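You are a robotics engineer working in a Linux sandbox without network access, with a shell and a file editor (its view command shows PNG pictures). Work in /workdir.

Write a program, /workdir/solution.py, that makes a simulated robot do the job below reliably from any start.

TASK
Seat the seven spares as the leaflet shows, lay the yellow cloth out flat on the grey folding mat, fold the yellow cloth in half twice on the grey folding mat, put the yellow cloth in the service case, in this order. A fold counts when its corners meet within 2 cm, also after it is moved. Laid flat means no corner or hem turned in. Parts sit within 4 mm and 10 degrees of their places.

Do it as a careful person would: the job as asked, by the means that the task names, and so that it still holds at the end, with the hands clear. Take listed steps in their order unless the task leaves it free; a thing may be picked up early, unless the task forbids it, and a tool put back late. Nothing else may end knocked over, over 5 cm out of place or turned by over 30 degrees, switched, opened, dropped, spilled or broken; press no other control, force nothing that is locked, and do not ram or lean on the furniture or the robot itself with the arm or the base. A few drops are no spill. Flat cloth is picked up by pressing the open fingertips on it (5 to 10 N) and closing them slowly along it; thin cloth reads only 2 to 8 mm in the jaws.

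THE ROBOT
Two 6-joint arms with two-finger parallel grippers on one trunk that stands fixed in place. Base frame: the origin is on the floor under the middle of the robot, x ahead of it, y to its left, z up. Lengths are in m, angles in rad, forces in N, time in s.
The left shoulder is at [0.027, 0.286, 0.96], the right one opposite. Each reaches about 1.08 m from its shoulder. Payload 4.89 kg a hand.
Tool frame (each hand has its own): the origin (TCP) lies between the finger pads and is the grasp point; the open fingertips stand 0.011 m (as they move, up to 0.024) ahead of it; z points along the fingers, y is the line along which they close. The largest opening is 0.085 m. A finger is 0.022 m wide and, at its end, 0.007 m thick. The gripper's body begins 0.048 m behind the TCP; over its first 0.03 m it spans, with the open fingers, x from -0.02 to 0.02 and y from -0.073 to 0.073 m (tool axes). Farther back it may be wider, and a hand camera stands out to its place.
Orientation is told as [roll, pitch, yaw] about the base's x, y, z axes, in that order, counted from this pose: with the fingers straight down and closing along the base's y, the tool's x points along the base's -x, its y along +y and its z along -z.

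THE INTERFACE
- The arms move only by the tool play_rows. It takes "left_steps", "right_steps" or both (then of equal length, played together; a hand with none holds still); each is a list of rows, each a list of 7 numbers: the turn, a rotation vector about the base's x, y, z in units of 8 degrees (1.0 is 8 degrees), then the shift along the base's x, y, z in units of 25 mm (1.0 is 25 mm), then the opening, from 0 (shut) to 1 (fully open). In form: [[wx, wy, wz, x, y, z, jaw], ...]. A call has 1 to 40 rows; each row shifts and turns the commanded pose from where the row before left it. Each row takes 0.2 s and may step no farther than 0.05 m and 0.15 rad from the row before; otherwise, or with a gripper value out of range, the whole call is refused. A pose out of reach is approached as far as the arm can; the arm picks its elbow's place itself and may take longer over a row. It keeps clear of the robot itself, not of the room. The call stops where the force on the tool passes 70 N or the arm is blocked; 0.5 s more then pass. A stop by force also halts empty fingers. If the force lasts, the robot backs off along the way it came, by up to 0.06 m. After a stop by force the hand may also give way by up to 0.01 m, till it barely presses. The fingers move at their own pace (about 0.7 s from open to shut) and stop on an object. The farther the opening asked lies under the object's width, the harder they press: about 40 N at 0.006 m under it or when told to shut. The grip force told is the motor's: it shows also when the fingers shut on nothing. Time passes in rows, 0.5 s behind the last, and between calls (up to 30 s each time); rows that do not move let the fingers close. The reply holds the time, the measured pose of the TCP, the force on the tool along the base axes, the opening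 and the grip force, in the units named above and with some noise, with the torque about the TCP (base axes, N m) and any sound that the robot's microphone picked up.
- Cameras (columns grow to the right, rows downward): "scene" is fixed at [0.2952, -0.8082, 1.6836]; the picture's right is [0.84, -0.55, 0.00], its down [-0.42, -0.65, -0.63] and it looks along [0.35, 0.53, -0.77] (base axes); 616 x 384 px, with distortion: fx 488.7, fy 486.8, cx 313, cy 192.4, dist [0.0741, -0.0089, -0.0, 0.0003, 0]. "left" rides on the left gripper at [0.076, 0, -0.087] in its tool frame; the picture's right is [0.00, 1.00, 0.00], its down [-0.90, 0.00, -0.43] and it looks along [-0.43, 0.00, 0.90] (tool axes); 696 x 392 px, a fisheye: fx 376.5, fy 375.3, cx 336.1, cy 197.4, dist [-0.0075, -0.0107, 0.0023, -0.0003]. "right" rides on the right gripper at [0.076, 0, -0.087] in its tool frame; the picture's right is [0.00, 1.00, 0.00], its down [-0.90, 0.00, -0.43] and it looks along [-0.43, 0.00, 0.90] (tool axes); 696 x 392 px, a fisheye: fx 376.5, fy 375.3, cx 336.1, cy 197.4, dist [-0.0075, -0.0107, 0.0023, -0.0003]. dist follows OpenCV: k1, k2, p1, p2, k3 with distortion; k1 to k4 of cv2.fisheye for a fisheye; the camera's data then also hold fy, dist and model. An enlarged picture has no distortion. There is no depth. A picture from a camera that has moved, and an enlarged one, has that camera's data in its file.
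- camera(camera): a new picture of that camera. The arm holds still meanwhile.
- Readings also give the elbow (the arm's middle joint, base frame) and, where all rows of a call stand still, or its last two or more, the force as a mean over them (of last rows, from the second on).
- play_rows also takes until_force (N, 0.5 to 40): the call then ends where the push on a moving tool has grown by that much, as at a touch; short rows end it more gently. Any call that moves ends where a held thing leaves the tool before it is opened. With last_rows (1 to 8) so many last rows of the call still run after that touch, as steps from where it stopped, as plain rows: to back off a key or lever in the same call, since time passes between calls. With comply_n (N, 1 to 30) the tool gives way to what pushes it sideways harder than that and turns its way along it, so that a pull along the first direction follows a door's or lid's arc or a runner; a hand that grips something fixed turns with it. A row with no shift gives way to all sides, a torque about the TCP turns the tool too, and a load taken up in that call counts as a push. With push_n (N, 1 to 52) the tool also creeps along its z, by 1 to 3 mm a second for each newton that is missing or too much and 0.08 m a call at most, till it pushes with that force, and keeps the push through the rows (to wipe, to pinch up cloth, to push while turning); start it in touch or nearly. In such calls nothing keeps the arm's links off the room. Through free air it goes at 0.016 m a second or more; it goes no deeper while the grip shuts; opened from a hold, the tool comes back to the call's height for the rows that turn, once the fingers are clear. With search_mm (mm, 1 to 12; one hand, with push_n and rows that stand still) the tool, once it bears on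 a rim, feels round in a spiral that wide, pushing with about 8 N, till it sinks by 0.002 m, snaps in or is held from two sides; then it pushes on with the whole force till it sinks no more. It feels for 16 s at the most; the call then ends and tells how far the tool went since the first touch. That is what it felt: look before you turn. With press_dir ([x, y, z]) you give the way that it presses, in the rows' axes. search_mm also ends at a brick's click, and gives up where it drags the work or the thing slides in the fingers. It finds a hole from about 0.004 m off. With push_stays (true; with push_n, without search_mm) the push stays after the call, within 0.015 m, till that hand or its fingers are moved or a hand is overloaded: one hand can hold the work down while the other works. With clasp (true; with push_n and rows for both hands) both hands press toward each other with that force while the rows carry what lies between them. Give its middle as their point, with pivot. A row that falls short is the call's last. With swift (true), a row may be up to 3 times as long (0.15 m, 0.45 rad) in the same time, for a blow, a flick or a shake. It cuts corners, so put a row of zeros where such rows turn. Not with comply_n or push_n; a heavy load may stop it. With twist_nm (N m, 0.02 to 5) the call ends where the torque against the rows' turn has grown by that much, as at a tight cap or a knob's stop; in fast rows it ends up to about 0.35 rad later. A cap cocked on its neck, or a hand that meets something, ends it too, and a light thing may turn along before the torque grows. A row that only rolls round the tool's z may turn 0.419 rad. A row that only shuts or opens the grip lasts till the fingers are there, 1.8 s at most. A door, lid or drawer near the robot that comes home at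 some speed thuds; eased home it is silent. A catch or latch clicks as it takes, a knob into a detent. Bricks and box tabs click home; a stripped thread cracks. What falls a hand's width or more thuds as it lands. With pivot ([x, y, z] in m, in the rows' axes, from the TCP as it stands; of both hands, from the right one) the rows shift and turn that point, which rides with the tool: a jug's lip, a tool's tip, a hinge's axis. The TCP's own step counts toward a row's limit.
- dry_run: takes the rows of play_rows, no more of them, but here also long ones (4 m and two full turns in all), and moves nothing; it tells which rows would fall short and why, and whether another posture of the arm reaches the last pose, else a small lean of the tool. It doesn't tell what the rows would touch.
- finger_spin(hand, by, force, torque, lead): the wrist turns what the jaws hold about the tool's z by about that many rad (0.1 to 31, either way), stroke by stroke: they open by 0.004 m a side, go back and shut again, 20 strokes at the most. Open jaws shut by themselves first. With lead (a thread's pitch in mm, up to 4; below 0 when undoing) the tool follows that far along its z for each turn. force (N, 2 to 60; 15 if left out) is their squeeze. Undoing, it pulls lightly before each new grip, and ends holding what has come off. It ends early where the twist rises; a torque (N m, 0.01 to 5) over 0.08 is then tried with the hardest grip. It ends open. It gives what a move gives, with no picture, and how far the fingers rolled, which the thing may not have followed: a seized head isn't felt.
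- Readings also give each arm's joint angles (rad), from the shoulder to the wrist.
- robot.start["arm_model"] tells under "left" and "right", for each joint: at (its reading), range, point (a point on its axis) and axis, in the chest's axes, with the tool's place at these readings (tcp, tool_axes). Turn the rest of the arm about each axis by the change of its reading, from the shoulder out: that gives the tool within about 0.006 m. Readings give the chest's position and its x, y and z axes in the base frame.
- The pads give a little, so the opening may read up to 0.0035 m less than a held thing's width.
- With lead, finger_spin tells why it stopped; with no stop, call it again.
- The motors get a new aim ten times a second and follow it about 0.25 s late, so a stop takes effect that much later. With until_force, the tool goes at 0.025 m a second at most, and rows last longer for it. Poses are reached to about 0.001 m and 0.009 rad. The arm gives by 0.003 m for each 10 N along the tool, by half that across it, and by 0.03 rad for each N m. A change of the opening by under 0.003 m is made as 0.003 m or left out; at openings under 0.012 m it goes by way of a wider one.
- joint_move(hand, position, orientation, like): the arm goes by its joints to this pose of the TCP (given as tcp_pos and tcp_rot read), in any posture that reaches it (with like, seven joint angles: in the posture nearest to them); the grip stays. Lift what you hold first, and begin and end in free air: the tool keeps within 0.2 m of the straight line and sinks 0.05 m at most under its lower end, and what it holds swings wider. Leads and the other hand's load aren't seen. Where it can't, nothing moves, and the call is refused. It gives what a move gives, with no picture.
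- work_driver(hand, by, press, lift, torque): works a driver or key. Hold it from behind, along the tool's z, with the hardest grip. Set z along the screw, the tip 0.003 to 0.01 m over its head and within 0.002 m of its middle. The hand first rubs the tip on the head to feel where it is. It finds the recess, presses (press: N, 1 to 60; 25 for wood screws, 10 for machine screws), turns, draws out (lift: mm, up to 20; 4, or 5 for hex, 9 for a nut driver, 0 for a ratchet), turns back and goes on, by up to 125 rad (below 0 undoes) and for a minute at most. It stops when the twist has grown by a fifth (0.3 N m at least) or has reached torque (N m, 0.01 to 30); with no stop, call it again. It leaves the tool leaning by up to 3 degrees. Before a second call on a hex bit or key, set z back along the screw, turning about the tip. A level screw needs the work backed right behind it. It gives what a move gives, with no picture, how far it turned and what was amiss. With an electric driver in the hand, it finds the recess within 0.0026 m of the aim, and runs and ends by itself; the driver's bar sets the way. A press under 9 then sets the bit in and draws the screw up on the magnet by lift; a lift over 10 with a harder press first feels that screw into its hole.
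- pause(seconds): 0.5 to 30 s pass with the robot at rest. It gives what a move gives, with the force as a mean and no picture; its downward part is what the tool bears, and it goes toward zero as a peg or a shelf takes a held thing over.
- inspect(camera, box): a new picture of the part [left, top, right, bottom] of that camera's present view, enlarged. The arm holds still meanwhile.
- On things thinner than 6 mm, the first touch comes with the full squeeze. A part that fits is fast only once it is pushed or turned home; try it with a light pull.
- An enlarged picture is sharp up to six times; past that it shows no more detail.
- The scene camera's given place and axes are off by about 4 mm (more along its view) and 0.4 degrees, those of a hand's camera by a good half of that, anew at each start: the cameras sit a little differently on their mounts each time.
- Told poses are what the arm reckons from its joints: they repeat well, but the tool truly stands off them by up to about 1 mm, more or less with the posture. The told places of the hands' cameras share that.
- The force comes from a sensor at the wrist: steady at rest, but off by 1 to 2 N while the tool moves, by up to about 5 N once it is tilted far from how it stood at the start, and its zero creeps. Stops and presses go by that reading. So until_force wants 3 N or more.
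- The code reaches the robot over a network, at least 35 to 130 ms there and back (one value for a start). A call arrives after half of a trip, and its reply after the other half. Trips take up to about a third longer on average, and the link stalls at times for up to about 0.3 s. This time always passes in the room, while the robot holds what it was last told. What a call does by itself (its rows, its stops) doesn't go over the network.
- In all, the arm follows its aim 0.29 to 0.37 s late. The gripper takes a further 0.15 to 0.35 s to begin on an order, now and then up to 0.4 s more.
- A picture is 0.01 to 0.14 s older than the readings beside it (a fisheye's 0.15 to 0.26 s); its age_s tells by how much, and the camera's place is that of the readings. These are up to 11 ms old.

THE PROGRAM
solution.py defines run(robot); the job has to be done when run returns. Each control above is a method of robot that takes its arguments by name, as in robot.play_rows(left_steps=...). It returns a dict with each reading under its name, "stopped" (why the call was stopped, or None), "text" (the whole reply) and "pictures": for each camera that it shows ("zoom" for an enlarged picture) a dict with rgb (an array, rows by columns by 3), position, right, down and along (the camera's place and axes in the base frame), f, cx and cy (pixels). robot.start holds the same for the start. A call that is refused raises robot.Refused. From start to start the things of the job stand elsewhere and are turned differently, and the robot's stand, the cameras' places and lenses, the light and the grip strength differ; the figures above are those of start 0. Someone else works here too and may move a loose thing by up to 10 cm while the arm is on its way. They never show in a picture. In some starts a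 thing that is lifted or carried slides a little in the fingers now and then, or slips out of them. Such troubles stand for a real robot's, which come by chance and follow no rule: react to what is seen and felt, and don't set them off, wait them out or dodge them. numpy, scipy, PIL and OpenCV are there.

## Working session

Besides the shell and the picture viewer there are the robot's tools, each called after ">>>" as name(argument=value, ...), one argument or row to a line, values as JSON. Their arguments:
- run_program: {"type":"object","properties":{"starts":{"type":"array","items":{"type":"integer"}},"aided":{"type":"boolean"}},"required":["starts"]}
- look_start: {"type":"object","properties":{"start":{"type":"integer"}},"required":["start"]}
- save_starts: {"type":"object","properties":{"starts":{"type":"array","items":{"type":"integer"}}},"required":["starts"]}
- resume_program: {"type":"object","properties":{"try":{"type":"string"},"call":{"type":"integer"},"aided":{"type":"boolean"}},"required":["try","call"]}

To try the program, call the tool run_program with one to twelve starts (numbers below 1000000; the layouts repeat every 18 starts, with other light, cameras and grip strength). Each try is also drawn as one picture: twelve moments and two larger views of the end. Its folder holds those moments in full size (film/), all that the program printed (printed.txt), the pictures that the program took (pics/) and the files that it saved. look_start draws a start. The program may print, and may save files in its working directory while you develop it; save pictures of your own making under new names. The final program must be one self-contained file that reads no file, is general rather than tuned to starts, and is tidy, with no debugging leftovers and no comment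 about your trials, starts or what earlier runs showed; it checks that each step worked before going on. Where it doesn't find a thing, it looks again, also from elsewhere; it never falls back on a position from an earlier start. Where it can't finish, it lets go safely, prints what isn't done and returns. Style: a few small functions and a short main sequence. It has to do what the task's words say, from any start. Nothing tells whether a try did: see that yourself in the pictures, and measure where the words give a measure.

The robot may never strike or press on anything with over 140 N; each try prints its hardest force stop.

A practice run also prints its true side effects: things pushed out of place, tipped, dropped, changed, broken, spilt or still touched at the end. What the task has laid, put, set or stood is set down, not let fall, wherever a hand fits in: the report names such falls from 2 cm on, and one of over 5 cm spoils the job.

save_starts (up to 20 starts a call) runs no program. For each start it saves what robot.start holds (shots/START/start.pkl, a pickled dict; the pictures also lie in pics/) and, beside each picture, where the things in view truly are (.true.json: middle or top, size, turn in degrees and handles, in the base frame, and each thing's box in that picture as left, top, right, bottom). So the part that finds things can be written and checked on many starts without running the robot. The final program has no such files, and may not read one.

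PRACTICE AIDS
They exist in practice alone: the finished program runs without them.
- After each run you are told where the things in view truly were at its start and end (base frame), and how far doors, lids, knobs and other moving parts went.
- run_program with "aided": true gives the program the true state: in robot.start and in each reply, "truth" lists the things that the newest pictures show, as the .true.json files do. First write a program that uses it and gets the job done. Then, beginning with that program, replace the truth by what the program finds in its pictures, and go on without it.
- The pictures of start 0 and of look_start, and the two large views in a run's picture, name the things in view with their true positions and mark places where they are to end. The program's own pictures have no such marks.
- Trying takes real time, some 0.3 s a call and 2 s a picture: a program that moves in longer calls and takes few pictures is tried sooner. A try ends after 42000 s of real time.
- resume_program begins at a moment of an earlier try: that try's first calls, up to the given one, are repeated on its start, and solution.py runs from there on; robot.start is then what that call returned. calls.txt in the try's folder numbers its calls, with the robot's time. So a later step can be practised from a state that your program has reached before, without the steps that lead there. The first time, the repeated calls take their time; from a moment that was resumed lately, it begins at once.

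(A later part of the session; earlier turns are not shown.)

View /tmp/a.png

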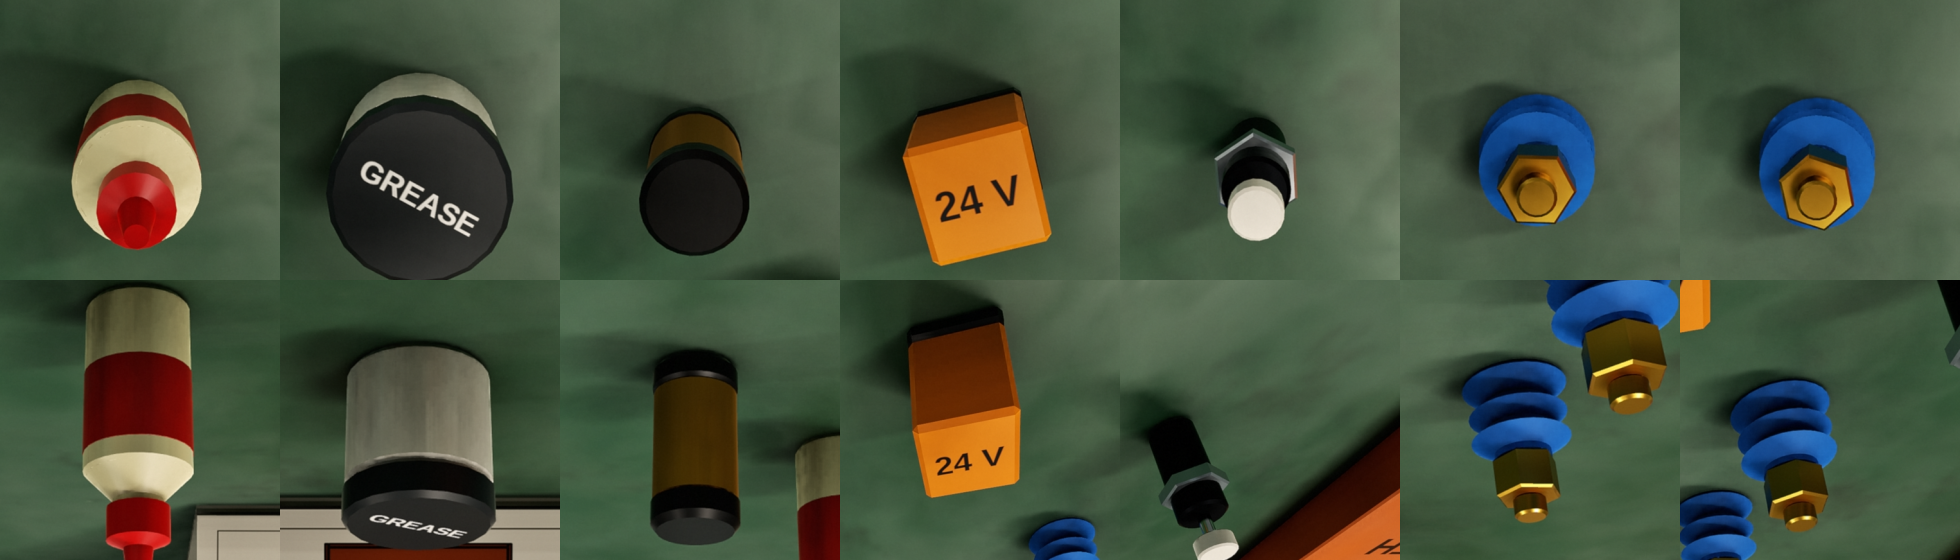

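```bash
cd /workdir; ls; ls dev runs | head -100; cat dev/lib2.py
```

```text
dev
pics
runs
shots
solution.py
start0
dev:
cal0.py
cal1.py
e1.py
e2.py
e3.py
e4.py
e5.py
e6.py
e7.py
e8.py
e9.py
flat1.py
flat2.py
lib0.py
lib1.py
lib2.py
pin.py
sheet.py
vis0.py

runs:
002_start12
003_start12
004_start12
005_start0
005_start12
005_start2
005_start5
006_start1
006_start15
006_start17
006_start5
007_start1
007_start14
007_start15
007_start17
007_start5
007_start8
008_start14
009_start1
009_start13
009_start15
009_start17
009_start5
009_start8
010_start1
010_start13
010_start15
010_start16
010_start17
010_start2
010_start5
010_start8
011_start2
012_start2
013_start2
014_start0
014_start1
014_start10
014_start13
014_start15
014_start17
014_start2
014_start3
014_start4
014_start7
014_start8
014_start9
015_start1
015_start11
015_start14
015_start17
015_start2
015_start4
015_start6
import numpy as np, cv2, pickle, time
from scipy.spatial.transform import Rotation as Rot

HANDS = ('left', 'right')
DOWN = np.diag([-1., 1., -1.])
BASE = {'left': np.array([0.06, 0.42, 0.96]), 'right': np.array([0.06, -0.42, 0.96])}
OPEN = 0.085
T0 = time.time()
def log(*a):
    with open('log.txt', 'a') as f: print(*a, file=f)
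np.set_printoptions(precision=4, suppress=True, linewidth=200)

def axes(yaw, pitch=0., roll=0.):
    return Rot.from_euler('xyz', [roll, -pitch, yaw], degrees=True).as_matrix() @ DOWN
def wrap(a, m=360.): return (a + m / 2) % m - m / 2
def heading(v): return float(np.degrees(np.arctan2(v[1], v[0])))
def unit(v): return np.asarray(v, float) / (np.linalg.norm(v) + 1e-12)
def along(deg): return np.array([np.cos(np.radians(deg)), np.sin(np.radians(deg))])
def tip_ahead(w): return float(np.interp(w, [0, 0.02, 0.04, 0.06, 0.085], [0.0245, 0.024, 0.022, 0.0185, 0.011]))

def extension(h, p, R):
    z = R[:, 2]; W = np.asarray(p) - 0.2421 * z - BASE[h]
    a = np.arctan2(W[1], W[0]) + (1 if h == 'left' else -1) * np.arcsin(0.134 / np.hypot(*W[:2]))
    e = np.array([np.cos(a), np.sin(a), 0.])
    z5 = unit(np.cross(z, [-e[1], e[0], 0.]))
    V = W - 0.1 * z5 * np.sign(z5 @ e)
    return np.hypot(V @ e, V[2])

def lean(h, p, yaw, pitch=0., level=False):
    """pitch, roll to reach"""
    out = heading(np.asarray(p)[:2] - BASE[h][:2]) - yaw
    c, s = along(out)
    if level: c, s = np.sign(c), 0.
    for d in np.arange(0, 50, 1.):
        if extension(h, p, axes(yaw, pitch + c * d, s * d)) < 0.795: break
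    return pitch + c * d, s * d

class Bot:
    def __init__(s, robot):
        s.robot = robot; s.r = robot.start
        if 'left_tcp_pos' not in s.r: s.r = robot.pause(seconds=0.5)
        s.jaw = {h: min(OPEN, s.width(h)) if s.width(h) > 0.008 else 0. for h in HANDS}
        s.n = 0; s.truth = s.r.get('truth'); s.lens = {h: s.cam(h) for h in HANDS}
    def pos(s, h): return np.array(s.r[h + '_tcp_pos'])
    def ang(s, h):
        r, p, y = np.degrees(s.r[h + '_tcp_rot']); return np.array([y, -p, r])
    def force(s, h): return np.array(s.r[h + '_ft_force'])
    def width(s, h): return s.r[h + '_width']
    def rows(s, legs, step):
        hands = [h for h in HANDS if any(h in l for l in legs)]
        cur = {h: np.r_[s.pos(h), s.ang(h), s.jaw[h]] for h in hands}
        rows = {h: [] for h in hands}
        for leg in legs:
            new = {}
            for h in hands:
                g = leg.get(h, {}); n = cur[h].copy()
                if 'p' in g: n[:3] = g['p']
                if 'by' in g: n[:3] += g['by']
                if 'yaw' in g: n[3] = g['yaw']
                if 'pitch' in g: n[4:6] = g['pitch'], g.get('roll', 0.)
                elif 'p' in g: n[4:6] = lean(h, n[:3], n[3])
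                if 'w' in g: n[6] = g['w']
                new[h] = n
            k = leg.get('n') or max(1, int(np.ceil(max(max(np.linalg.norm(new[h][:3] - cur[h][:3]) / leg.get('step', step), np.linalg.norm(new[h][3:6] - cur[h][3:6]) / 7.5) for h in hands))))
            for h in hands:
                q = np.linspace(cur[h], new[h], k + 1)
                for a, b in zip(q, q[1:]):
                    turn = Rot.from_matrix(axes(*b[3:6]) @ axes(*a[3:6]).T).as_rotvec(degrees=True)
                    w = b[6] if leg.get('slow') else new[h][6]
                    rows[h].append([*map(float, turn / 8), *map(float, (b[:3] - a[:3]) / 0.025), float(np.clip(w / OPEN, 0, 1))])
            cur = new
        return rows, cur
    def move(s, *legs, step=0.045, **kw):
        rows, end = s.rows(legs, step)
        for h in end: s.jaw[h] = end[h][6]
        for i in range(0, len(next(iter(rows.values()))), 40):
            s.r = s.robot.play_rows(**{h + '_steps': v[i:i + 40] for h, v in rows.items()}, **kw); s.n += 1
            s.truth = s.r.get('truth')
            if s.r['stopped']:
                if 'as much as was asked' not in s.r['stopped']: log('  STOPPED', s.r['stopped'])
                return s.r['stopped']
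        for h in end:
            if np.linalg.norm(end[h][:3] - s.pos(h)) > 0.008 and 'push_n' not in kw: log('  SHORT', h, end[h], s.pos(h), s.ang(h), [l for l in s.r['text'].split('\n') if not l.startswith(('left_', 'right_', 'chest', 'clock'))])
    def go(s, h, step=0.045, opts={}, **g): return s.move({h: g}, step=step, **opts)
    def cam(s, c):
        r = s.robot.camera(camera=c); s.n += 1; s.truth = r.get('truth'); return r['pictures'][c]
    def zoom(s, c, box):
        r = s.robot.inspect(camera=c, box=[int(b) for b in box]); s.n += 1; s.truth = r.get('truth'); return r['pictures']['zoom']
    def say(s, tag, *hs):
        for h in hs: log('%3d %4.0fs(%4.0f) %-8s %-5s p=%s a=%s w=%.4f F=%s g=%.0f' % (s.n, s.r['clock'], time.time() - T0, tag, h, s.pos(h), s.ang(h).round(), s.width(h), s.force(h), s.r[h + '_finger_force']))
    def thing(s, name):
        return [t for t in s.truth if t['name'] == name][0]

def project(pic, P):
    P = np.asarray(P, float)
    q = (P - pic['position']) @ np.array([pic['right'], pic['down'], pic['along']]).T
    x, y, z = q[..., 0], q[..., 1], q[..., 2]
    k = pic.get('dist')
    if pic.get('model') == 'fisheye':
        r = np.hypot(x, y) + 1e-12; t = np.arctan2(r, z)
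        s = t * (1 + k[0] * t**2 + k[1] * t**4 + k[2] * t**6 + k[3] * t**8) / r
    else:
        s = 1 / np.maximum(z, 1e-6)
        if k is not None:
            r2 = (x * x + y * y) * s * s; s = s * (1 + k[0] * r2 + k[1] * r2 * r2)
    return np.stack([pic['cx'] + pic['f'] * x * s, pic['cy'] + pic.get('fy', pic['f']) * y * s], -1)

class Top:
    def __init__(s, pic, mid, half=0.3, z=0.743, px=0.001):
        s.px = px; s.o = np.array(mid[:2]) - half; n = int(2 * half / px); s.z = z
        X, Y = np.meshgrid(s.o[0] + np.arange(n) * px, s.o[1] + np.arange(n) * px, indexing='ij')
        uv = project(pic, np.dstack([X, Y, np.full_like(X, z)])).astype(np.float32)
        s.rgb = cv2.remap(pic['rgb'], uv[..., 0], uv[..., 1], cv2.INTER_LINEAR)
    def xy(s, cr): return s.o + np.asarray(cr, float)[..., ::-1] * s.px
    def cr(s, xy): return ((np.asarray(xy)[..., :2] - s.o) / s.px)[..., ::-1]

def yellow(rgb):
    f = cv2.GaussianBlur(rgb.astype(np.float32), (0, 0), 0.8); r, g, b = f[..., 0], f[..., 1], f[..., 2]
    return ((np.minimum(r, g) - b > 0.22 * (r + 10)) & (r > 0.92 * g) & (g > 0.68 * r) & (r > 25)).astype(np.uint8)

def outline(top):
    m = cv2.morphologyEx(yellow(top.rgb), cv2.MORPH_CLOSE, np.ones((3, 3), np.uint8))
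    cs, _ = cv2.findContours(m, cv2.RETR_EXTERNAL, cv2.CHAIN_APPROX_NONE)
    P = top.xy(max(cs, key=cv2.contourArea)[:, 0])
    from scipy.ndimage import gaussian_filter1d
    P = gaussian_filter1d(P, 1.0, axis=0, mode='wrap')
    d = np.r_[0, np.cumsum(np.linalg.norm(np.diff(np.vstack([P, P[:1]]), axis=0), axis=1))]
    t = np.arange(0, d[-1], 0.001)
    P = np.stack([np.interp(t, d, np.r_[P[:, k], P[0, k]]) for k in (0, 1)], 1)
    area = 0.5 * np.sum(P[:, 0] * np.roll(P[:, 1], -1) - P[:, 1] * np.roll(P[:, 0], -1))
    return (P if area > 0 else P[::-1]), abs(area)

def line(Q):
    m = Q.mean(0); d = np.linalg.svd(Q - m, full_matrices=False)[2][0]
    d = d * np.sign(d @ (Q[-1] - Q[0]))
    return m, d, np.abs((Q - m) @ [-d[1], d[0]]).max()

def tips(P, k=12):
    a = P - np.roll(P, k, 0); b = np.roll(P, -k, 0) - P; n = len(P)
    turn = np.degrees(np.arctan2(a[:, 0] * b[:, 1] - a[:, 1] * b[:, 0], (a * b).sum(1)))
    out = []
    for i in range(n):
        if turn[i] > 35 and turn[i] >= turn[np.arange(i - k, i + k + 1) % n].max():
            if out and i - out[-1]['i'] < k: continue
            m1, u, e1 = line(P[(i - np.arange(4, 24)) % n]); m2, v, e2 = line(P[(i + np.arange(4, 24)) % n])
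            st = np.linalg.lstsq(np.array([u, -v]).T, m2 - m1, rcond=None)[0]
            apex = m1 + st[0] * u; blunt = np.linalg.norm(apex - P[i])
            out.append(dict(i=i, p=apex if blunt < 0.004 else P[i], angle=np.degrees(np.arccos(np.clip(u @ v, -1, 1))), inward=unit(u + v), u=u, v=v, blunt=blunt, rough=max(e1, e2)))
    return out

def look_pose(h, at, height=0.40):
    p = np.array([at[0] - 0.04, at[1], 0.74 + height])
    while extension(h, p, axes(0, (at[0] - 0.04 - p[0]) * 95)) > 0.79:
        p[:2] -= 0.01 * unit(p[:2] - BASE[h][:2])
    return dict(p=p, yaw=0., pitch=(at[0] - 0.04 - p[0]) * 95, w=OPEN)

def unproject(pic, uv, z):
    uv = np.asarray(uv, float)
    d = ((uv - [pic['cx'], pic['cy']]) / pic['f']) @ np.array([pic['right'], pic['down']]) + pic['along']
    return pic['position'] + d * ((z - pic['position'][2]) / d[..., 2:])

def survey(b, h, at, tag='', other=None):
    b.move({h: look_pose(h, at), **(other or {})})
    pic = b.zoom(h, [116, 0, 556, 392])
    top = Top(pic, at, 0.36, px=0.001)
    P, area = outline(top)
    uv = project({**pic, **b.lens[h], **{k: pic[k] for k in ('position', 'right', 'down', 'along')}}, np.c_[P, np.full(len(P), 0.743)])
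    lo, hi = uv.min(0) - 14, uv.max(0) + 14; mid = (lo + hi) / 2; r = min(195, (hi - lo).max() / 2)
    mid = np.clip(mid, r, np.array([696, 392]) - r)
    pic = b.zoom(h, [*(mid - r), *(mid + r)])
    top = Top(pic, (P.min(0) + P.max(0)) / 2, 0.22, px=0.0005)
    P, area = outline(top)
    tr = b.thing('yellow cloth')
    pickle.dump((pic, tr, at), open('sv_%03d_%s.pkl' % (b.n, tag), 'wb'))
    im = top.rgb[..., ::-1].copy()
    T = tips(P)
    for t in T: cv2.circle(im, tuple(top.cr(t['p']).astype(int)), 12, (255, 0, 0), 2); cv2.putText(im, '%d' % t['angle'], tuple(top.cr(t['p'] - 0.025 * t['inward']).astype(int) - [15, 0]), 0, 1.1, (255, 255, 255), 3)
    for j, c in enumerate(tr['own_corners']): cv2.putText(im, str(j), tuple(top.cr(c).astype(int) + [-8, 8]), 0, 1.3, (0, 0, 255), 4)
    cv2.imwrite('sv_%03d_%s.jpg' % (b.n, tag), im)
    log('   survey', b.n, tag, 'area %.4f' % area, tr['lies_open'], tr['own_corners'])
    return P, area, T, tr

def grip_pose(h, p, yaw, w, z, pitch=0.):
    pitch, _ = lean(h, [p[0], p[1], z + 0.05], yaw, pitch, level=True)
    R = axes(yaw, pitch)
    return dict(p=np.r_[p[:2], z + 0.011 * abs(R[2, 0])] - R[:, 2] * tip_ahead(w), yaw=yaw, pitch=pitch, w=w)

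def pinch(b, spots, w=0.03, z=0.743, high=0.06, give=None, push=7):
    """spots: hand -> (xy, yaw[, pitch])"""
    goal = {h: grip_pose(h, s[0], s[1], w, z, *s[2:]) for h, s in spots.items()}
    up = lambda dz: {h: {**g, 'p': g['p'] + [0, 0, dz]} for h, g in goal.items()}
    b.move(up(high), {**up(0.003), 'step': 0.02})
    if np.any([np.linalg.norm(b.pos(h) - goal[h]['p']) > 0.008 for h in goal]):
        b.move({h: dict(by=[0, 0, 0.05]) for h in goal}); return False
    legs = [{**{h: {} for h in goal}, 'n': 4}]
    if give: legs.append({**{h: dict(by=[*give[h], 0], w=0.014) for h in goal}, 'n': 4, 'slow': True})
    b.move(*legs, {h: dict(w=0.) for h in goal}, push_n=push); b.say('shut', *goal)
    b.move({h: dict(by=[0, 0, 0.03]) for h in goal}, step=0.015); b.say('lift', *goal)
    return all(b.width(h) > 0.0006 for h in goal)
```

```bash
cd /workdir; cat dev/flat2.py; cat dev/pin.py; cat dev/e9.py; cat dev/cal1.py
```

```text
L = 0.275
def cross(a, b): return a[0] * b[1] - a[1] * b[0]
def cornerness(t): return max(0, t['angle'] - 98) / 10 + max(0, 75 - t['angle']) / 40 + t['blunt'] / 0.004 + t['rough'] / 0.003

def drop(b):
    hs = [h for h in HANDS if b.jaw[h] < 0.01]
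    if hs: b.move({h: dict(w=0.04) for h in hs}, {h: dict(by=[0, 0, 0.06]) for h in hs})

def lay_one(b, mat, length):
    x = mat[0] - 0.04; y = mat[1] - 0.15; top = 0.766 + length
    here = b.pos('left')
    b.move({'left': dict(p=[(here[0] + x) / 2, (here[1] + y) / 2 + 0.03, top - 0.05])}, {'left': dict(p=[x, y - 0.02, top + 0.03], yaw=0)}, {'left': {}, 'n': 2},
           {'left': dict(p=[x, y + 0.09, top - 0.04])}, {'left': dict(p=[x, y + length, 0.81])}, {'left': dict(p=[x, y + length + 0.06, 0.775])}, step=0.035)
    b.say('laid', 'left')

def lay_two(b, mat, side, centre):
    span = b.pos('left')[:2] - b.pos('right')[:2]; d = np.linalg.norm(span); turn = wrap(90 - heading(span))
    yaw = {h: b.ang(h)[0] + turn for h in HANDS}
    cx, cy = centre; edge = mat[0] - 0.218
    def both(x, d, z, **k):
        y = max(cy, mat[1] - 0.135 + d / 2)
        return {**{h: dict(p=[x, y + s * d / 2, z], yaw=yaw[h]) for h, s in zip(HANDS, (1, -1))}, **k}
    mid = (b.pos('left') + b.pos('right'))[:2] / 2
    legs = []
    x0 = edge + 0.05 if side > 0 else mat[0] + 0.05; Z = 1.08
    N = max(3, int(abs(turn) / 20))
    for i in range(1, N + 1):
        f = i / N; m = mid + f * (np.array([x0, cy]) - mid); u = along(heading(span) + f * turn) * (d - 0.005) / 2
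        legs.append({h: dict(p=[*(m + s * u), 0.80 + (Z - 0.8) * min(1, f * 1.5)], yaw=yaw[h] - (1 - f) * turn) for h, s in zip(HANDS, (1, -1))})
    b.move(*legs, step=0.04); b.say('up', *HANDS)
    st = b.move(both(x0, 0.36, Z), step=0.005, until_force=3); b.say('taut', *HANDS)
    d = b.pos('left')[1] - b.pos('right')[1]
    log('   span', round(d, 3), bool(st), b.thing('yellow cloth')['own_corners'])
    d -= 0.008
    if side > 0:
        b.move(both(edge - 0.04, d, Z), both(edge - 0.04, d, 0.82), step=0.04); b.say('front', *HANDS)
        b.move(both(edge + 0.04, d, 0.80), both(cx + L / 2 - 0.05, d, 0.785), both(cx + L / 2 - 0.017, d, 0.769), step=0.03)
    else:
        xl = mat[0] + 0.21; xe = cx - L / 2 + 0.017
        b.move(both(xl, d, 1.06), {'left': {}, 'right': {}, 'n': 2}, both(xl - 0.10, d, 0.985), both(xe + 0.05, d, 0.79), both(xe, d, 0.769), step=0.03)
    b.say('laid', *HANDS)
    spread(b, {'left': np.array([0, 1.]), 'right': np.array([0, -1.])})

def spread(b, out, w=0.032):
    b.move({**{h: {} for h in out}, 'n': 3}, {**{h: dict(by=[*(o * (w / 2 + 0.002)), 0], w=w) for h, o in out.items()}, 'n': 4, 'slow': True}, {**{h: {} for h in out}, 'n': 1}, push_n=3); b.say('spread', *out)
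    b.move({h: dict(by=[0, 0, 0.06]) for h in out}, step=0.02)

def pairs(P, T, last):
    cen = P.mean(0); out = []; n = len(P)
    for s in T:
        for t in T:
            span = s['p'] - t['p']; d = np.linalg.norm(span)
            if not 0.18 < d < 0.30 or abs(wrap(heading(span) - 75)) > 90: continue
            i, j = (s['i'], t['i']) if (t['i'] - s['i']) % n < n / 2 else (t['i'], s['i'])
            Q = P[(i + np.arange((j - i) % n + 1)) % n]
            bow = np.abs((Q - t['p']) @ [-span[1], span[0]] / d).max()
            again = sum(min(np.linalg.norm(q['p'] - p) for p in last) < 0.05 for q in (s, t))
            cost = cornerness(s) + cornerness(t) + max(0, abs(d - L) - 0.005) / 0.015 + bow / 0.015 + again + abs(wrap(heading(span) - 90)) / 60
            out.append((cost, len(out), s, t, 1 if cross(span, cen - t['p']) > 0 else -1))
    return sorted(out)

def is_flat(P, area, tr):
    C = np.array(tr['own_corners'])
    e = np.linalg.norm(C - np.roll(C, 1, 0), axis=1); dg = np.linalg.norm(C - np.roll(C, 2, 0), axis=1)[:2]
    log('   sides', e, dg, 'z', C[:, 2])
    return tr['lies_open'] > 0.95 and dg.min() > 0.372

def flatten(b, mat):
    park = {'right': dict(p=[mat[0] - 0.12, mat[1] - 0.33, 1.0], yaw=0)}
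    centre = (mat[0] - 0.02, mat[1])
    at = b.thing('yellow cloth')['centre']; last = [np.zeros(2)]; best = 0
    for k in range(7):
        P, area, T, tr = survey(b, 'left', at, 'look', park)
        at = mat
        if is_flat(P, area, tr): return True
        pr = pairs(P, T, last)
        if pr and area > 0.5 * L * L and (area > best - 0.003 or area > 0.7 * L * L):
            best = area
            c, _, s, t, side = pr[0]
            if area < 0.75 * L * L: side = 1
            span = unit(s['p'] - t['p']); yaw = heading(span) - 90
            log('   pair %.1f' % c, s['p'], t['p'], side, yaw)
            if pinch(b, {h: (q['p'] + 0.022 * q['inward'], yaw) for h, q in zip(HANDS, (s, t))}, give={'left': -0.012 * span, 'right': 0.012 * span}):
                lay_two(b, mat, side, centre); last = [b.pos(h)[:2] for h in HANDS]
            drop(b)
            continue
        best = 0
        if k == 0:
            ok = pinch(b, {'left': (P.mean(0) * 0.4 + 0.6 * P[P[:, 1].argmin()], 0)}, w=0.05, z=0.745)
        else:
            t = min(T, key=lambda t: cornerness(t) - (np.linalg.norm(t['p'] - last[0]) / 0.02 if len(last) == 1 else 0))
            ok = pinch(b, {'left': (t['p'] + 0.02 * t['inward'], wrap(heading(t['inward']), 180))})
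        if not ok: drop(b); continue
        lay_one(b, mat, 0.30 if k == 0 else 0.37); G = b.pos('left')[:2]; last = [G]
        if k > 0:
            P, area, T, tr = survey(b, 'right', (mat[0] - 0.04, mat[1] + 0.05), 'kite')
            R = np.linalg.norm(P - G, axis=1); D = P[R.argmax()]; axis = unit(D - G)
            r = np.array([np.linalg.norm(t['p'] - G) for t in T]); log('   r', r)
            if R.max() > 0.30:
                S = [t for t, q in zip(T, r) if 0.21 < q < 0.28 and cornerness(t) < 1.5]
                if S:
                    t = min(S, key=cornerness); H = t['p'] + 0.02 * t['inward']
                else:
                    Q = P[(R > 0.25) & (R < 0.29)]; off = (Q - G) @ [-axis[1], axis[0]]; H = Q[np.abs(off).argmax()]
                    H = H + 0.012 * unit(G + axis * ((H - G) @ axis) - H)
                span = G - H
                if pinch(b, {'right': (H, heading(span) - 90)}):
                    b.go('left', by=[0, 0, 0.02], yaw=heading(span) - 90)
                    lay_two(b, mat, 1, centre); last = [b.pos(h)[:2] for h in HANDS]
        drop(b)
    P, area, T, tr = survey(b, 'left', mat, 'look', park)
    return is_flat(P, area, tr)
def side_view(b, p, tag, r=0.2):
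    sc = b.lens.get('scene') or b.lens.setdefault('scene', b.cam('scene'))
    uv = project(sc, p); s = r / np.linalg.norm(p - sc['position']) * sc['f']
    box = np.clip([uv[0] - s * 1.6, uv[1] - s, uv[0] + s * 1.6, uv[1] + s], 0, [616, 384, 616, 384])
    cv2.imwrite('sv_%03d_%s.jpg' % (b.n, tag), b.zoom('scene', box)['rgb'][..., ::-1])
    log('   ', tag, b.thing('yellow cloth')['own_corners'])

def square(C):
    C = np.array(C)[:, :2]; m = C.mean(0)
    return {k: C[np.argmax((C - m) @ v)] for k, v in dict(nl=(-1, 1), nr=(-1, -1), fl=(1, 1), fr=(1, -1)).items()}

def edge_pinch(b, h, at, out, w=0.04, gap=0.004, give=1., tilt=0., push=7, n=5, z=0.744, yaw=None):
    out = unit(out); yaw = wrap(heading(out) - 90, 180) if yaw is None else yaw
    s = np.sign(along(yaw + 90) @ out)
    mid = np.asarray(at) + out * (gap - w / 2)
    g = grip_pose(h, mid, yaw, w, z); g['roll'] = -s * tilt
    b.move({h: {**g, 'p': g['p'] + [0, 0, 0.05]}}, {h: {**g, 'p': g['p'] + [0, 0, 0.003]}, 'step': 0.02})
    b.move({h: {}, 'n': 5}, push_n=push); log('   torque', b.r[h + '_wrist_torque'], b.pos(h), b.force(h))
    legs = [{h: dict(by=[*(-out * give * (w - 0.014) / 2), 0], w=0.014), 'n': n, 'slow': True}] if n else []
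    b.move(*legs, {h: dict(w=0.)}, push_n=push); b.say('shut', h)
    b.move({h: dict(by=[0, 0, 0.03])}, step=0.015); b.say('lift', h)
    return out

def unpinch(b, h, out, w=0.04):
    b.move({h: dict(by=[0, 0, -0.026])}, step=0.015)
    b.move({h: {}, 'n': 2}, {h: dict(by=[*(out * w / 2), 0], w=w), 'n': 4, 'slow': True}, {h: {}}, push_n=3)
    b.go(h, by=[0, 0, 0.05])
def glance(b, h, at, r):
    b.r = b.robot.pause(seconds=0.5)
    R = axes(*b.ang(h)); c = b.pos(h) + R @ [0.076, 0, -0.087]
    lens = {**b.lens[h], 'position': c, 'right': R @ [0, 1, 0], 'down': R @ [-0.9, 0, -0.43], 'along': R @ [-0.43, 0, 0.9]}
    uv = project(lens, [np.asarray(at) + [*(r * along(a)), 0] for a in range(0, 360, 30)])
    lo, hi = np.clip(uv.min(0), 0, [696, 392]), np.clip(uv.max(0), 0, [696, 392])
    return b.zoom(h, [*lo, *hi])

def run(robot):
    b = Bot(robot); D = {}
    def keep(tag, h, pic): D[tag] = dict(pic=pic, p=b.pos(h), a=b.ang(h), truth=b.truth)
    b.move({h: dict(by=[0, 0, 1.2 - b.pos(h)[2]]) for h in HANDS})
    b.move({'right': dict(p=[0.42, -0.25, 1.2], yaw=0), 'left': dict(p=[0.42, 0.25, 1.2], yaw=0)})
    for h in HANDS: keep('over_' + h, h, b.cam(h))
    mat = np.array(b.thing('grey folding mat')['top']); c = mat + [-0.018, -0.293, 0]
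    b.go('left', p=[0.42, 0.45, 1.15])
    def aim(h, at, height, yaw, pitch=0., back=0.03):
        p = np.r_[at[:2] - along(yaw) * (back + height * np.tan(np.radians(pitch))), 0.74 + height]
        for _ in range(30):
            if extension(h, p, axes(yaw, *lean(h, p, yaw, pitch))) < 0.8 and np.hypot(*(np.array(lean(h, p, yaw, pitch)) - [pitch, 0])) < 8: break
            p[:2] -= 0.01 * unit(p[:2] - BASE[h][:2])
        pi, ro = lean(h, p, yaw, pitch)
        b.go(h, p=p, yaw=yaw, pitch=pi, roll=ro)
    foam = c + [0.09, 0, 0.02]; sp = c + [0.03, -0.25, 0]
    for tag, at, hh, yaw, pitch, r in [('foam0', foam, 0.2, 0, 0, 0.11), ('foam1', foam, 0.2, 90, 5, 0.11), ('sp1', sp, 0.36, 60, 10, 0.24), ('sp0', sp, 0.38, 0, 0, 0.24), ('sp2', sp, 0.36, -60, 10, 0.24), ('foam2', foam, 0.2, -90, 5, 0.11), ('case', foam, 0.3, 0, 20, 0.11)]:
        aim('right', at, hh, yaw, pitch); keep(tag, 'right', glance(b, 'right', at, r))
    parts = [t for t in D['sp0']['truth'] if 'size' in t and 'centre' in t and t['size'][0] < 0.05]
    for i, t in enumerate(parts):
        at = np.array(t['centre'])
        aim('right', at, 0.15, 0, 0, -0.02); keep('part%d' % i, 'right', glance(b, 'right', at, 0.05)); D['part%d' % i]['part'] = t
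    if mat[0] < 0.65:
        for i, t in enumerate(parts):
            at = np.array(t['centre'])
            aim('right', at, 0.13, 0, 38, 0.06); keep('side%d' % i, 'right', glance(b, 'right', at, 0.06)); D['side%d' % i]['part'] = t
    b.move({'right': dict(by=[0, 0, 0.15])}, {'right': dict(p=[0.42, -0.45, 1.15], yaw=0)})
    for tag, hh, yaw, pitch in [('l0', 0.40, 0, 0), ('l1', 0.38, -85, 0), ('l2', 0.3, 0, 20), ('l3', 0.38, 60, 0)]:
        aim('left', mat, hh, yaw, pitch, 0.04); keep(tag, 'left', glance(b, 'left', mat, 0.25))
    pickle.dump(D, open('views.pkl', 'wb'))
import sys, glob; sys.path.insert(0, 'dev')
from lib2 import *
from cal0 import trued
from scipy.optimize import least_squares
from scipy.ndimage import gaussian_filter1d

def turned(P, deg):
    c, s = along(deg); P = np.asarray(P, float)
    return P @ np.array([[c, s], [-s, c]])
def ring(x, y, r, n=24):
    N = along(np.arange(n) * 360 / n).T; return np.c_[[x, y] + r * N, N]
def frame(x, y, half, n=6, part=0.8):
    side = np.c_[np.full(n, half), np.linspace(-part, part, n) * half]
    return np.vstack([np.c_[[x, y] + turned(side, a), np.tile(along(a), (n, 1))] for a in (0, 90, 180, 270)])
def sample(im, uv):
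    uv = uv.astype(np.float32)
    return cv2.remap(im, uv[..., 0], uv[..., 1], cv2.INTER_LINEAR, borderValue=np.nan)
def foam(rgb):
    f = rgb.astype(np.float32); s = f[..., 2] - 0.55 * f[..., 0]
    return np.clip(s / np.median(s[200:500, 200:500][s[200:500, 200:500] > 8]), 0.4, 1.3)
def green(rgb):
    f = cv2.GaussianBlur(rgb.astype(np.float32), (0, 0), 0.7)
    return np.clip((f[..., 1] - (f[..., 0] + f[..., 2]) / 2) / (f[..., 1] + 20), -0.05, 0.2) * 5
def edges(pic, sig, P, N, z, reach):
    t = np.linspace(-reach, reach, 41)
    Q = P[:, None] + N[:, None] * t[:, None]
    s = sample(sig, project(pic, np.dstack([Q, np.full(Q.shape[:2], z)])))
    g = gaussian_filter1d(np.nan_to_num(s), max(1, 0.0004 / (t[1] - t[0])), axis=1, order=1, mode='nearest')
    w = np.maximum(g - 0.5 * g.max(1, keepdims=True), 0) ** 2 * (np.abs(t - t[g.argmax(1)][:, None]) < max(0.0015, reach / 5)) + 1e-12
    off = (w * t).sum(1) / w.sum(1)
    ok = ~np.isnan(s).any(1) & (s[:, -8:].mean(1) - s[:, :8].mean(1) > 0.2)
    return project(pic, np.c_[P + N * off[:, None], np.full(len(P), z)]), ok

def fit(pics, sigs, model, z, pose, extra=np.zeros(0), reaches=(0.009, 0.004, 0.0025), sig=0.0003):
    x = np.r_[pose, np.zeros(6), extra]
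    def place(x):
        M = model(x[9:]); return x[:2] + turned(M[:, :2], np.degrees(x[2])), turned(M[:, 2:], np.degrees(x[2])), z(x[9:])
    for reach in reaches:
        P, N, zz = place(x)
        seen = [edges(trued(p, x[3:9]), s, P, N, zz, reach) for p, s in zip(pics, sigs)]
        def res(x):
            P, N, zz = place(x)
            return np.concatenate([(((unproject(trued(p, x[3:9]), uv, zz)[:, :2] - P) * N).sum(1) / sig)[ok] for p, (uv, ok) in zip(pics, seen)] + [x[3:6] / 0.004 * 3, x[6:9] / 0.0025 * 3])
        r = least_squares(res, x, loss='soft_l1', f_scale=1, x_scale=0.002); x = r.x
    return x, np.median(np.abs(r.fun)) * sig, sum(ok.sum() for _, ok in seen)

G0 = np.array([66.5, -68, 15.8, 65, -23.5, 8.8, 65, 23, 15, 66.5, 68, 15.8, 122, -61, 13, 119, 0, 20.8, 122.5, 61.5, 16]) / 1000
def pockets(g): return np.vstack([(frame if i == 2 else ring)(*q) for i, q in enumerate(np.reshape(g[:21], (7, 3)))])
if __name__ == '__main__':
    out = []
    for f in sorted(glob.glob('runs/015_*/views.pkl')):
        D = pickle.load(open(f, 'rb')); mat = np.array([t for k in D for t in D[k]['truth'] if t['name'] == 'grey folding mat'][0]['top']); c = mat[:2] + [-0.018, -0.293]
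        pics = [D[k]['pic'] for k in ('foam0', 'foam1', 'foam2', 'case')]; sigs = [foam(p['rgb']) for p in pics]
        x, e, n = fit(pics, sigs, lambda g: pockets(G0), lambda g: 0.76, [*c, 0])
        x2, e2, n2 = fit(pics, sigs, pockets, lambda g: g[21], x[:3], np.r_[G0, 0.76])
        G = x2[9:30].reshape(7, 3).copy(); G[:, :2] = x2[:2] + turned(G[:, :2], np.degrees(x2[2])) - c; out.append(np.r_[G.ravel(), x2[30]] * 1000)
        print(f[9:16], ((x[:2] - c) * 1000).round(1), np.degrees(x[2]).round(2), np.degrees(x[3:6]).round(2), (x[6:9] * 1000).round(1), '%.2f %d | %.2f z=%.4f' % (e * 1000, n, e2 * 1000, x2[30]))
    print(np.mean(out, 0).round(2)); print(np.std(out, 0).round(2))
```

```bash
cd /workdir; cat dev/cal0.py | head -20; sed -i 's/^G0 = .*/G0 = np.array([66.5, -69, 16.4, 64.5, -24, 9.4, 64.5, 23, 15.4, 66.5, 69, 16.4, 122.5, -62, 13.4, 119.5, 0, 21.4, 122.5, 62, 16.4]) \/ 1000/; s/lambda g: 0.76, /lambda g: 0.759, /; s/np.r_\[G0, 0.76\]/np.r_[G0, 0.759]/' dev/cal1.py; time python3 dev/cal1.py; python3 - <<'E'
import pickle, json
D=pickle.load(open('/workdir/runs/015_start1/views.pkl','rb'))
seen={}
for k in D:
    for t in D[k]['truth']: seen.setdefault(t['name']+str(t.get('centre',t.get('top')))[:12], t)
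for t in seen.values(): print(json.dumps(t)[:600])
E
```

```text
import sys, glob; sys.path.insert(0, 'dev')
from lib2 import *
from scipy.optimize import least_squares
from itertools import combinations

def trued(pic, fix):
    A = np.array([pic['right'], pic['down'], pic['along']]).T
    r, d, a = (A @ Rot.from_rotvec(fix[:3]).as_matrix()).T
    return {**pic, 'right': r, 'down': d, 'along': a, 'position': pic['position'] + A @ fix[3:]}

def rays(pic, uv):
    d = ((np.asarray(uv, float) - [pic['cx'], pic['cy']]) / pic['f']) @ np.array([pic['right'], pic['down']]) + pic['along']
    return d / np.linalg.norm(d, axis=-1, keepdims=True)

def meet(a, ua, b, ub):
    da, db = rays(a, ua), rays(b, ub); n = np.cross(da, db); base = b['position'] - a['position']
    s = (np.cross(base, db) * n).sum(1) / (n * n).sum(1)
    return a['position'] + da * s[:, None], n @ base / np.linalg.norm(n, axis=1)

def calibrate(pics):
start1/ [0.4 1.4] -0.28 [-0.14 -0.46 -0.09] [ 3.  -1.1 -0.4] 0.13 672 | 0.12 z=0.7590
start11 [-0.9  0.4] -0.22 [0.13 0.03 0.  ] [2.5 2.6 2.6] 0.09 672 | 0.08 z=0.7593
start14 [-0.1 -0.5] 0.1 [ 0.26 -0.04 -0.  ] [1.2 0.4 0.7] 0.12 672 | 0.10 z=0.7613
start17 [ 0.5 -0.8] 0.0 [-0.23  0.2   0.07] [ 0.4  1.4 -1.8] 0.12 672 | 0.10 z=0.7573
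start2/ [ 0.2 -0. ] 0.1 [ 0.31 -0.19  0.  ] [ 2.1  0.2 -3.1] 0.13 672 | 0.12 z=0.7584
start4/ [ 0.5 -1.2] 0.02 [ 0.3 -0.4 -0. ] [-1.   3.6 -2.9] 0.11 672 | 0.11 z=0.7601
start6/ [-0.5 -0.5] -0.11 [-0.12 -0.08 -0.04] [ 0.1 -1.9 -0.5] 0.12 672 | 0.12 z=0.7590
[ 66.46 -69.18  16.42  64.52 -24.22   9.36  64.56  22.7   15.44  66.62  68.72  16.41 122.42 -62.26  13.41 119.45  -0.3   21.45 122.53  61.64  16.42 759.18]
[0.59 0.78 0.09 0.54 0.7  0.05 0.51 0.65 0.07 0.5  0.61 0.06 0.58 0.7  0.07 0.5  0.61 0.1  0.47 0.55 0.07 1.16]
{"name": "oil bottle", "centre": [0.94, -0.318, 0.782], "size": [0.03, 0.03, 0.085], "yaw": -106.0, "tilt": 0, "foot_top_z": [0.74, 0.825]}
{"name": "grease pot", "centre": [0.653, -0.298, 0.762], "size": [0.04, 0.04, 0.045], "yaw": 153.0, "tilt": 0, "foot_top_z": [0.74, 0.785]}
{"name": "filter cartridge", "centre": [0.619, -0.382, 0.764], "size": [0.024, 0.024, 0.049], "yaw": -80.0, "tilt": 0, "foot_top_z": [0.74, 0.789]}
{"name": "spare relay", "centre": [0.674, -0.489, 0.762], "size": [0.028, 0.028, 0.044], "yaw": -115.0, "tilt": 0, "foot_top_z": [0.74, 0.784]}
{"name": "shock absorber", "centre": [0.721, -0.434, 0.77], "size": [0.02, 0.02, 0.061], "yaw": 25.0, "tilt": 0, "foot_top_z": [0.74, 0.801]}
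{"name": "suction cup", "centre": [0.855, -0.425, 0.761], "size": [0.03, 0.03, 0.043], "yaw": -136.0, "tilt": 0, "foot_top_z": [0.74, 0.783]}
{"name": "suction cup", "centre": [0.769, -0.311, 0.761], "size": [0.03, 0.03, 0.043], "yaw": -42.0, "tilt": 0, "foot_top_z": [0.74, 0.783]}
{"name": "yellow cloth", "centre": [0.759, 0.424, 0.756], "corners": [[0.828, 0.315, 0.744], [0.731, 0.53, 0.757], [0.69, 0.507, 0.741], [0.779, 0.29, 0.743]], "top_z": 0.788, "own_corners": [[0.757, 0.506, 0.741], [0.727, 0.438, 0.742], [0.779, 0.29, 0.743], [0.815, 0.422, 0.741]], "lies_open": 0.22}
{"name": "grey folding mat", "top": [0.788, 0.143, 0.742], "size": [0.356, 0.356], "yaw": -90.0}
{"name": "case", "top": [0.711, -0.15, 0.744], "size": [0.184, 0.184], "yaw": -90.0}
{"name": "service case", "centre": [0.77, -0.15, 0.752], "size": [0.192, 0.304, 0.024], "yaw": -90.0, "tilt": 0, "foot_top_z": [0.74, 0.764]}
{"name": "leaflet", "centre": [1.109, -0.19, 0.873], "size": [0.42, 0.193, 0.265], "yaw": -98.0, "tilt": 0, "foot_top_z": [0.74, 1.005]}
real	0m3.420s
user	0m6.278s
sys	0m0.148s
```

```bash
cd /workdir; cat dev/sheet.py; python3 - <<'E'
import pickle, cv2, numpy as np
ims=[]
for s in (1,6,17):
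    D=pickle.load(open('/workdir/runs/015_start%d/views.pkl'%s,'rb'))
    row=[cv2.resize(D[k]['pic']['rgb'][...,::-1],(500,500)) for k in ('sp0','sp1','sp2','foam0')]
    ims.append(np.hstack(row))
cv2.imwrite('/tmp/a.png',np.vstack(ims))
E
```

```text
import sys, cv2, numpy as np, glob, os
def sheet(files, cols, w, out='/tmp/a.png', h=None):
    ims = []
    for f in files:
        im = cv2.imread(f) if isinstance(f, str) else f
        s = w / im.shape[1]
        if h: s = min(s, h / im.shape[0])
        im = cv2.resize(im, None, fx=s, fy=s, interpolation=cv2.INTER_AREA if s < 1 else cv2.INTER_CUBIC)
        if isinstance(f, str):
            t = '/'.join(f.split('/')[-3::2])[:-4] if f.count('/') > 1 else f
            cv2.putText(im, t, (3, 14), 0, 0.45, (0, 0, 0), 3); cv2.putText(im, t, (3, 14), 0, 0.45, (255, 255, 255), 1)
        ims.append(im)
    rows = []
    for i in range(0, len(ims), cols):
        r = ims[i:i + cols]; H = max(x.shape[0] for x in r)
        row = np.zeros((H, w * cols, 3), np.uint8)
        for j, x in enumerate(r): row[:x.shape[0], j * w:j * w + min(w, x.shape[1])] = x[:, :w]
        rows.append(row)
    cv2.imwrite(out, np.vstack(rows))
if __name__ == '__main__':
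    sheet(sys.argv[3:], int(sys.argv[1]), int(sys.argv[2]))
```

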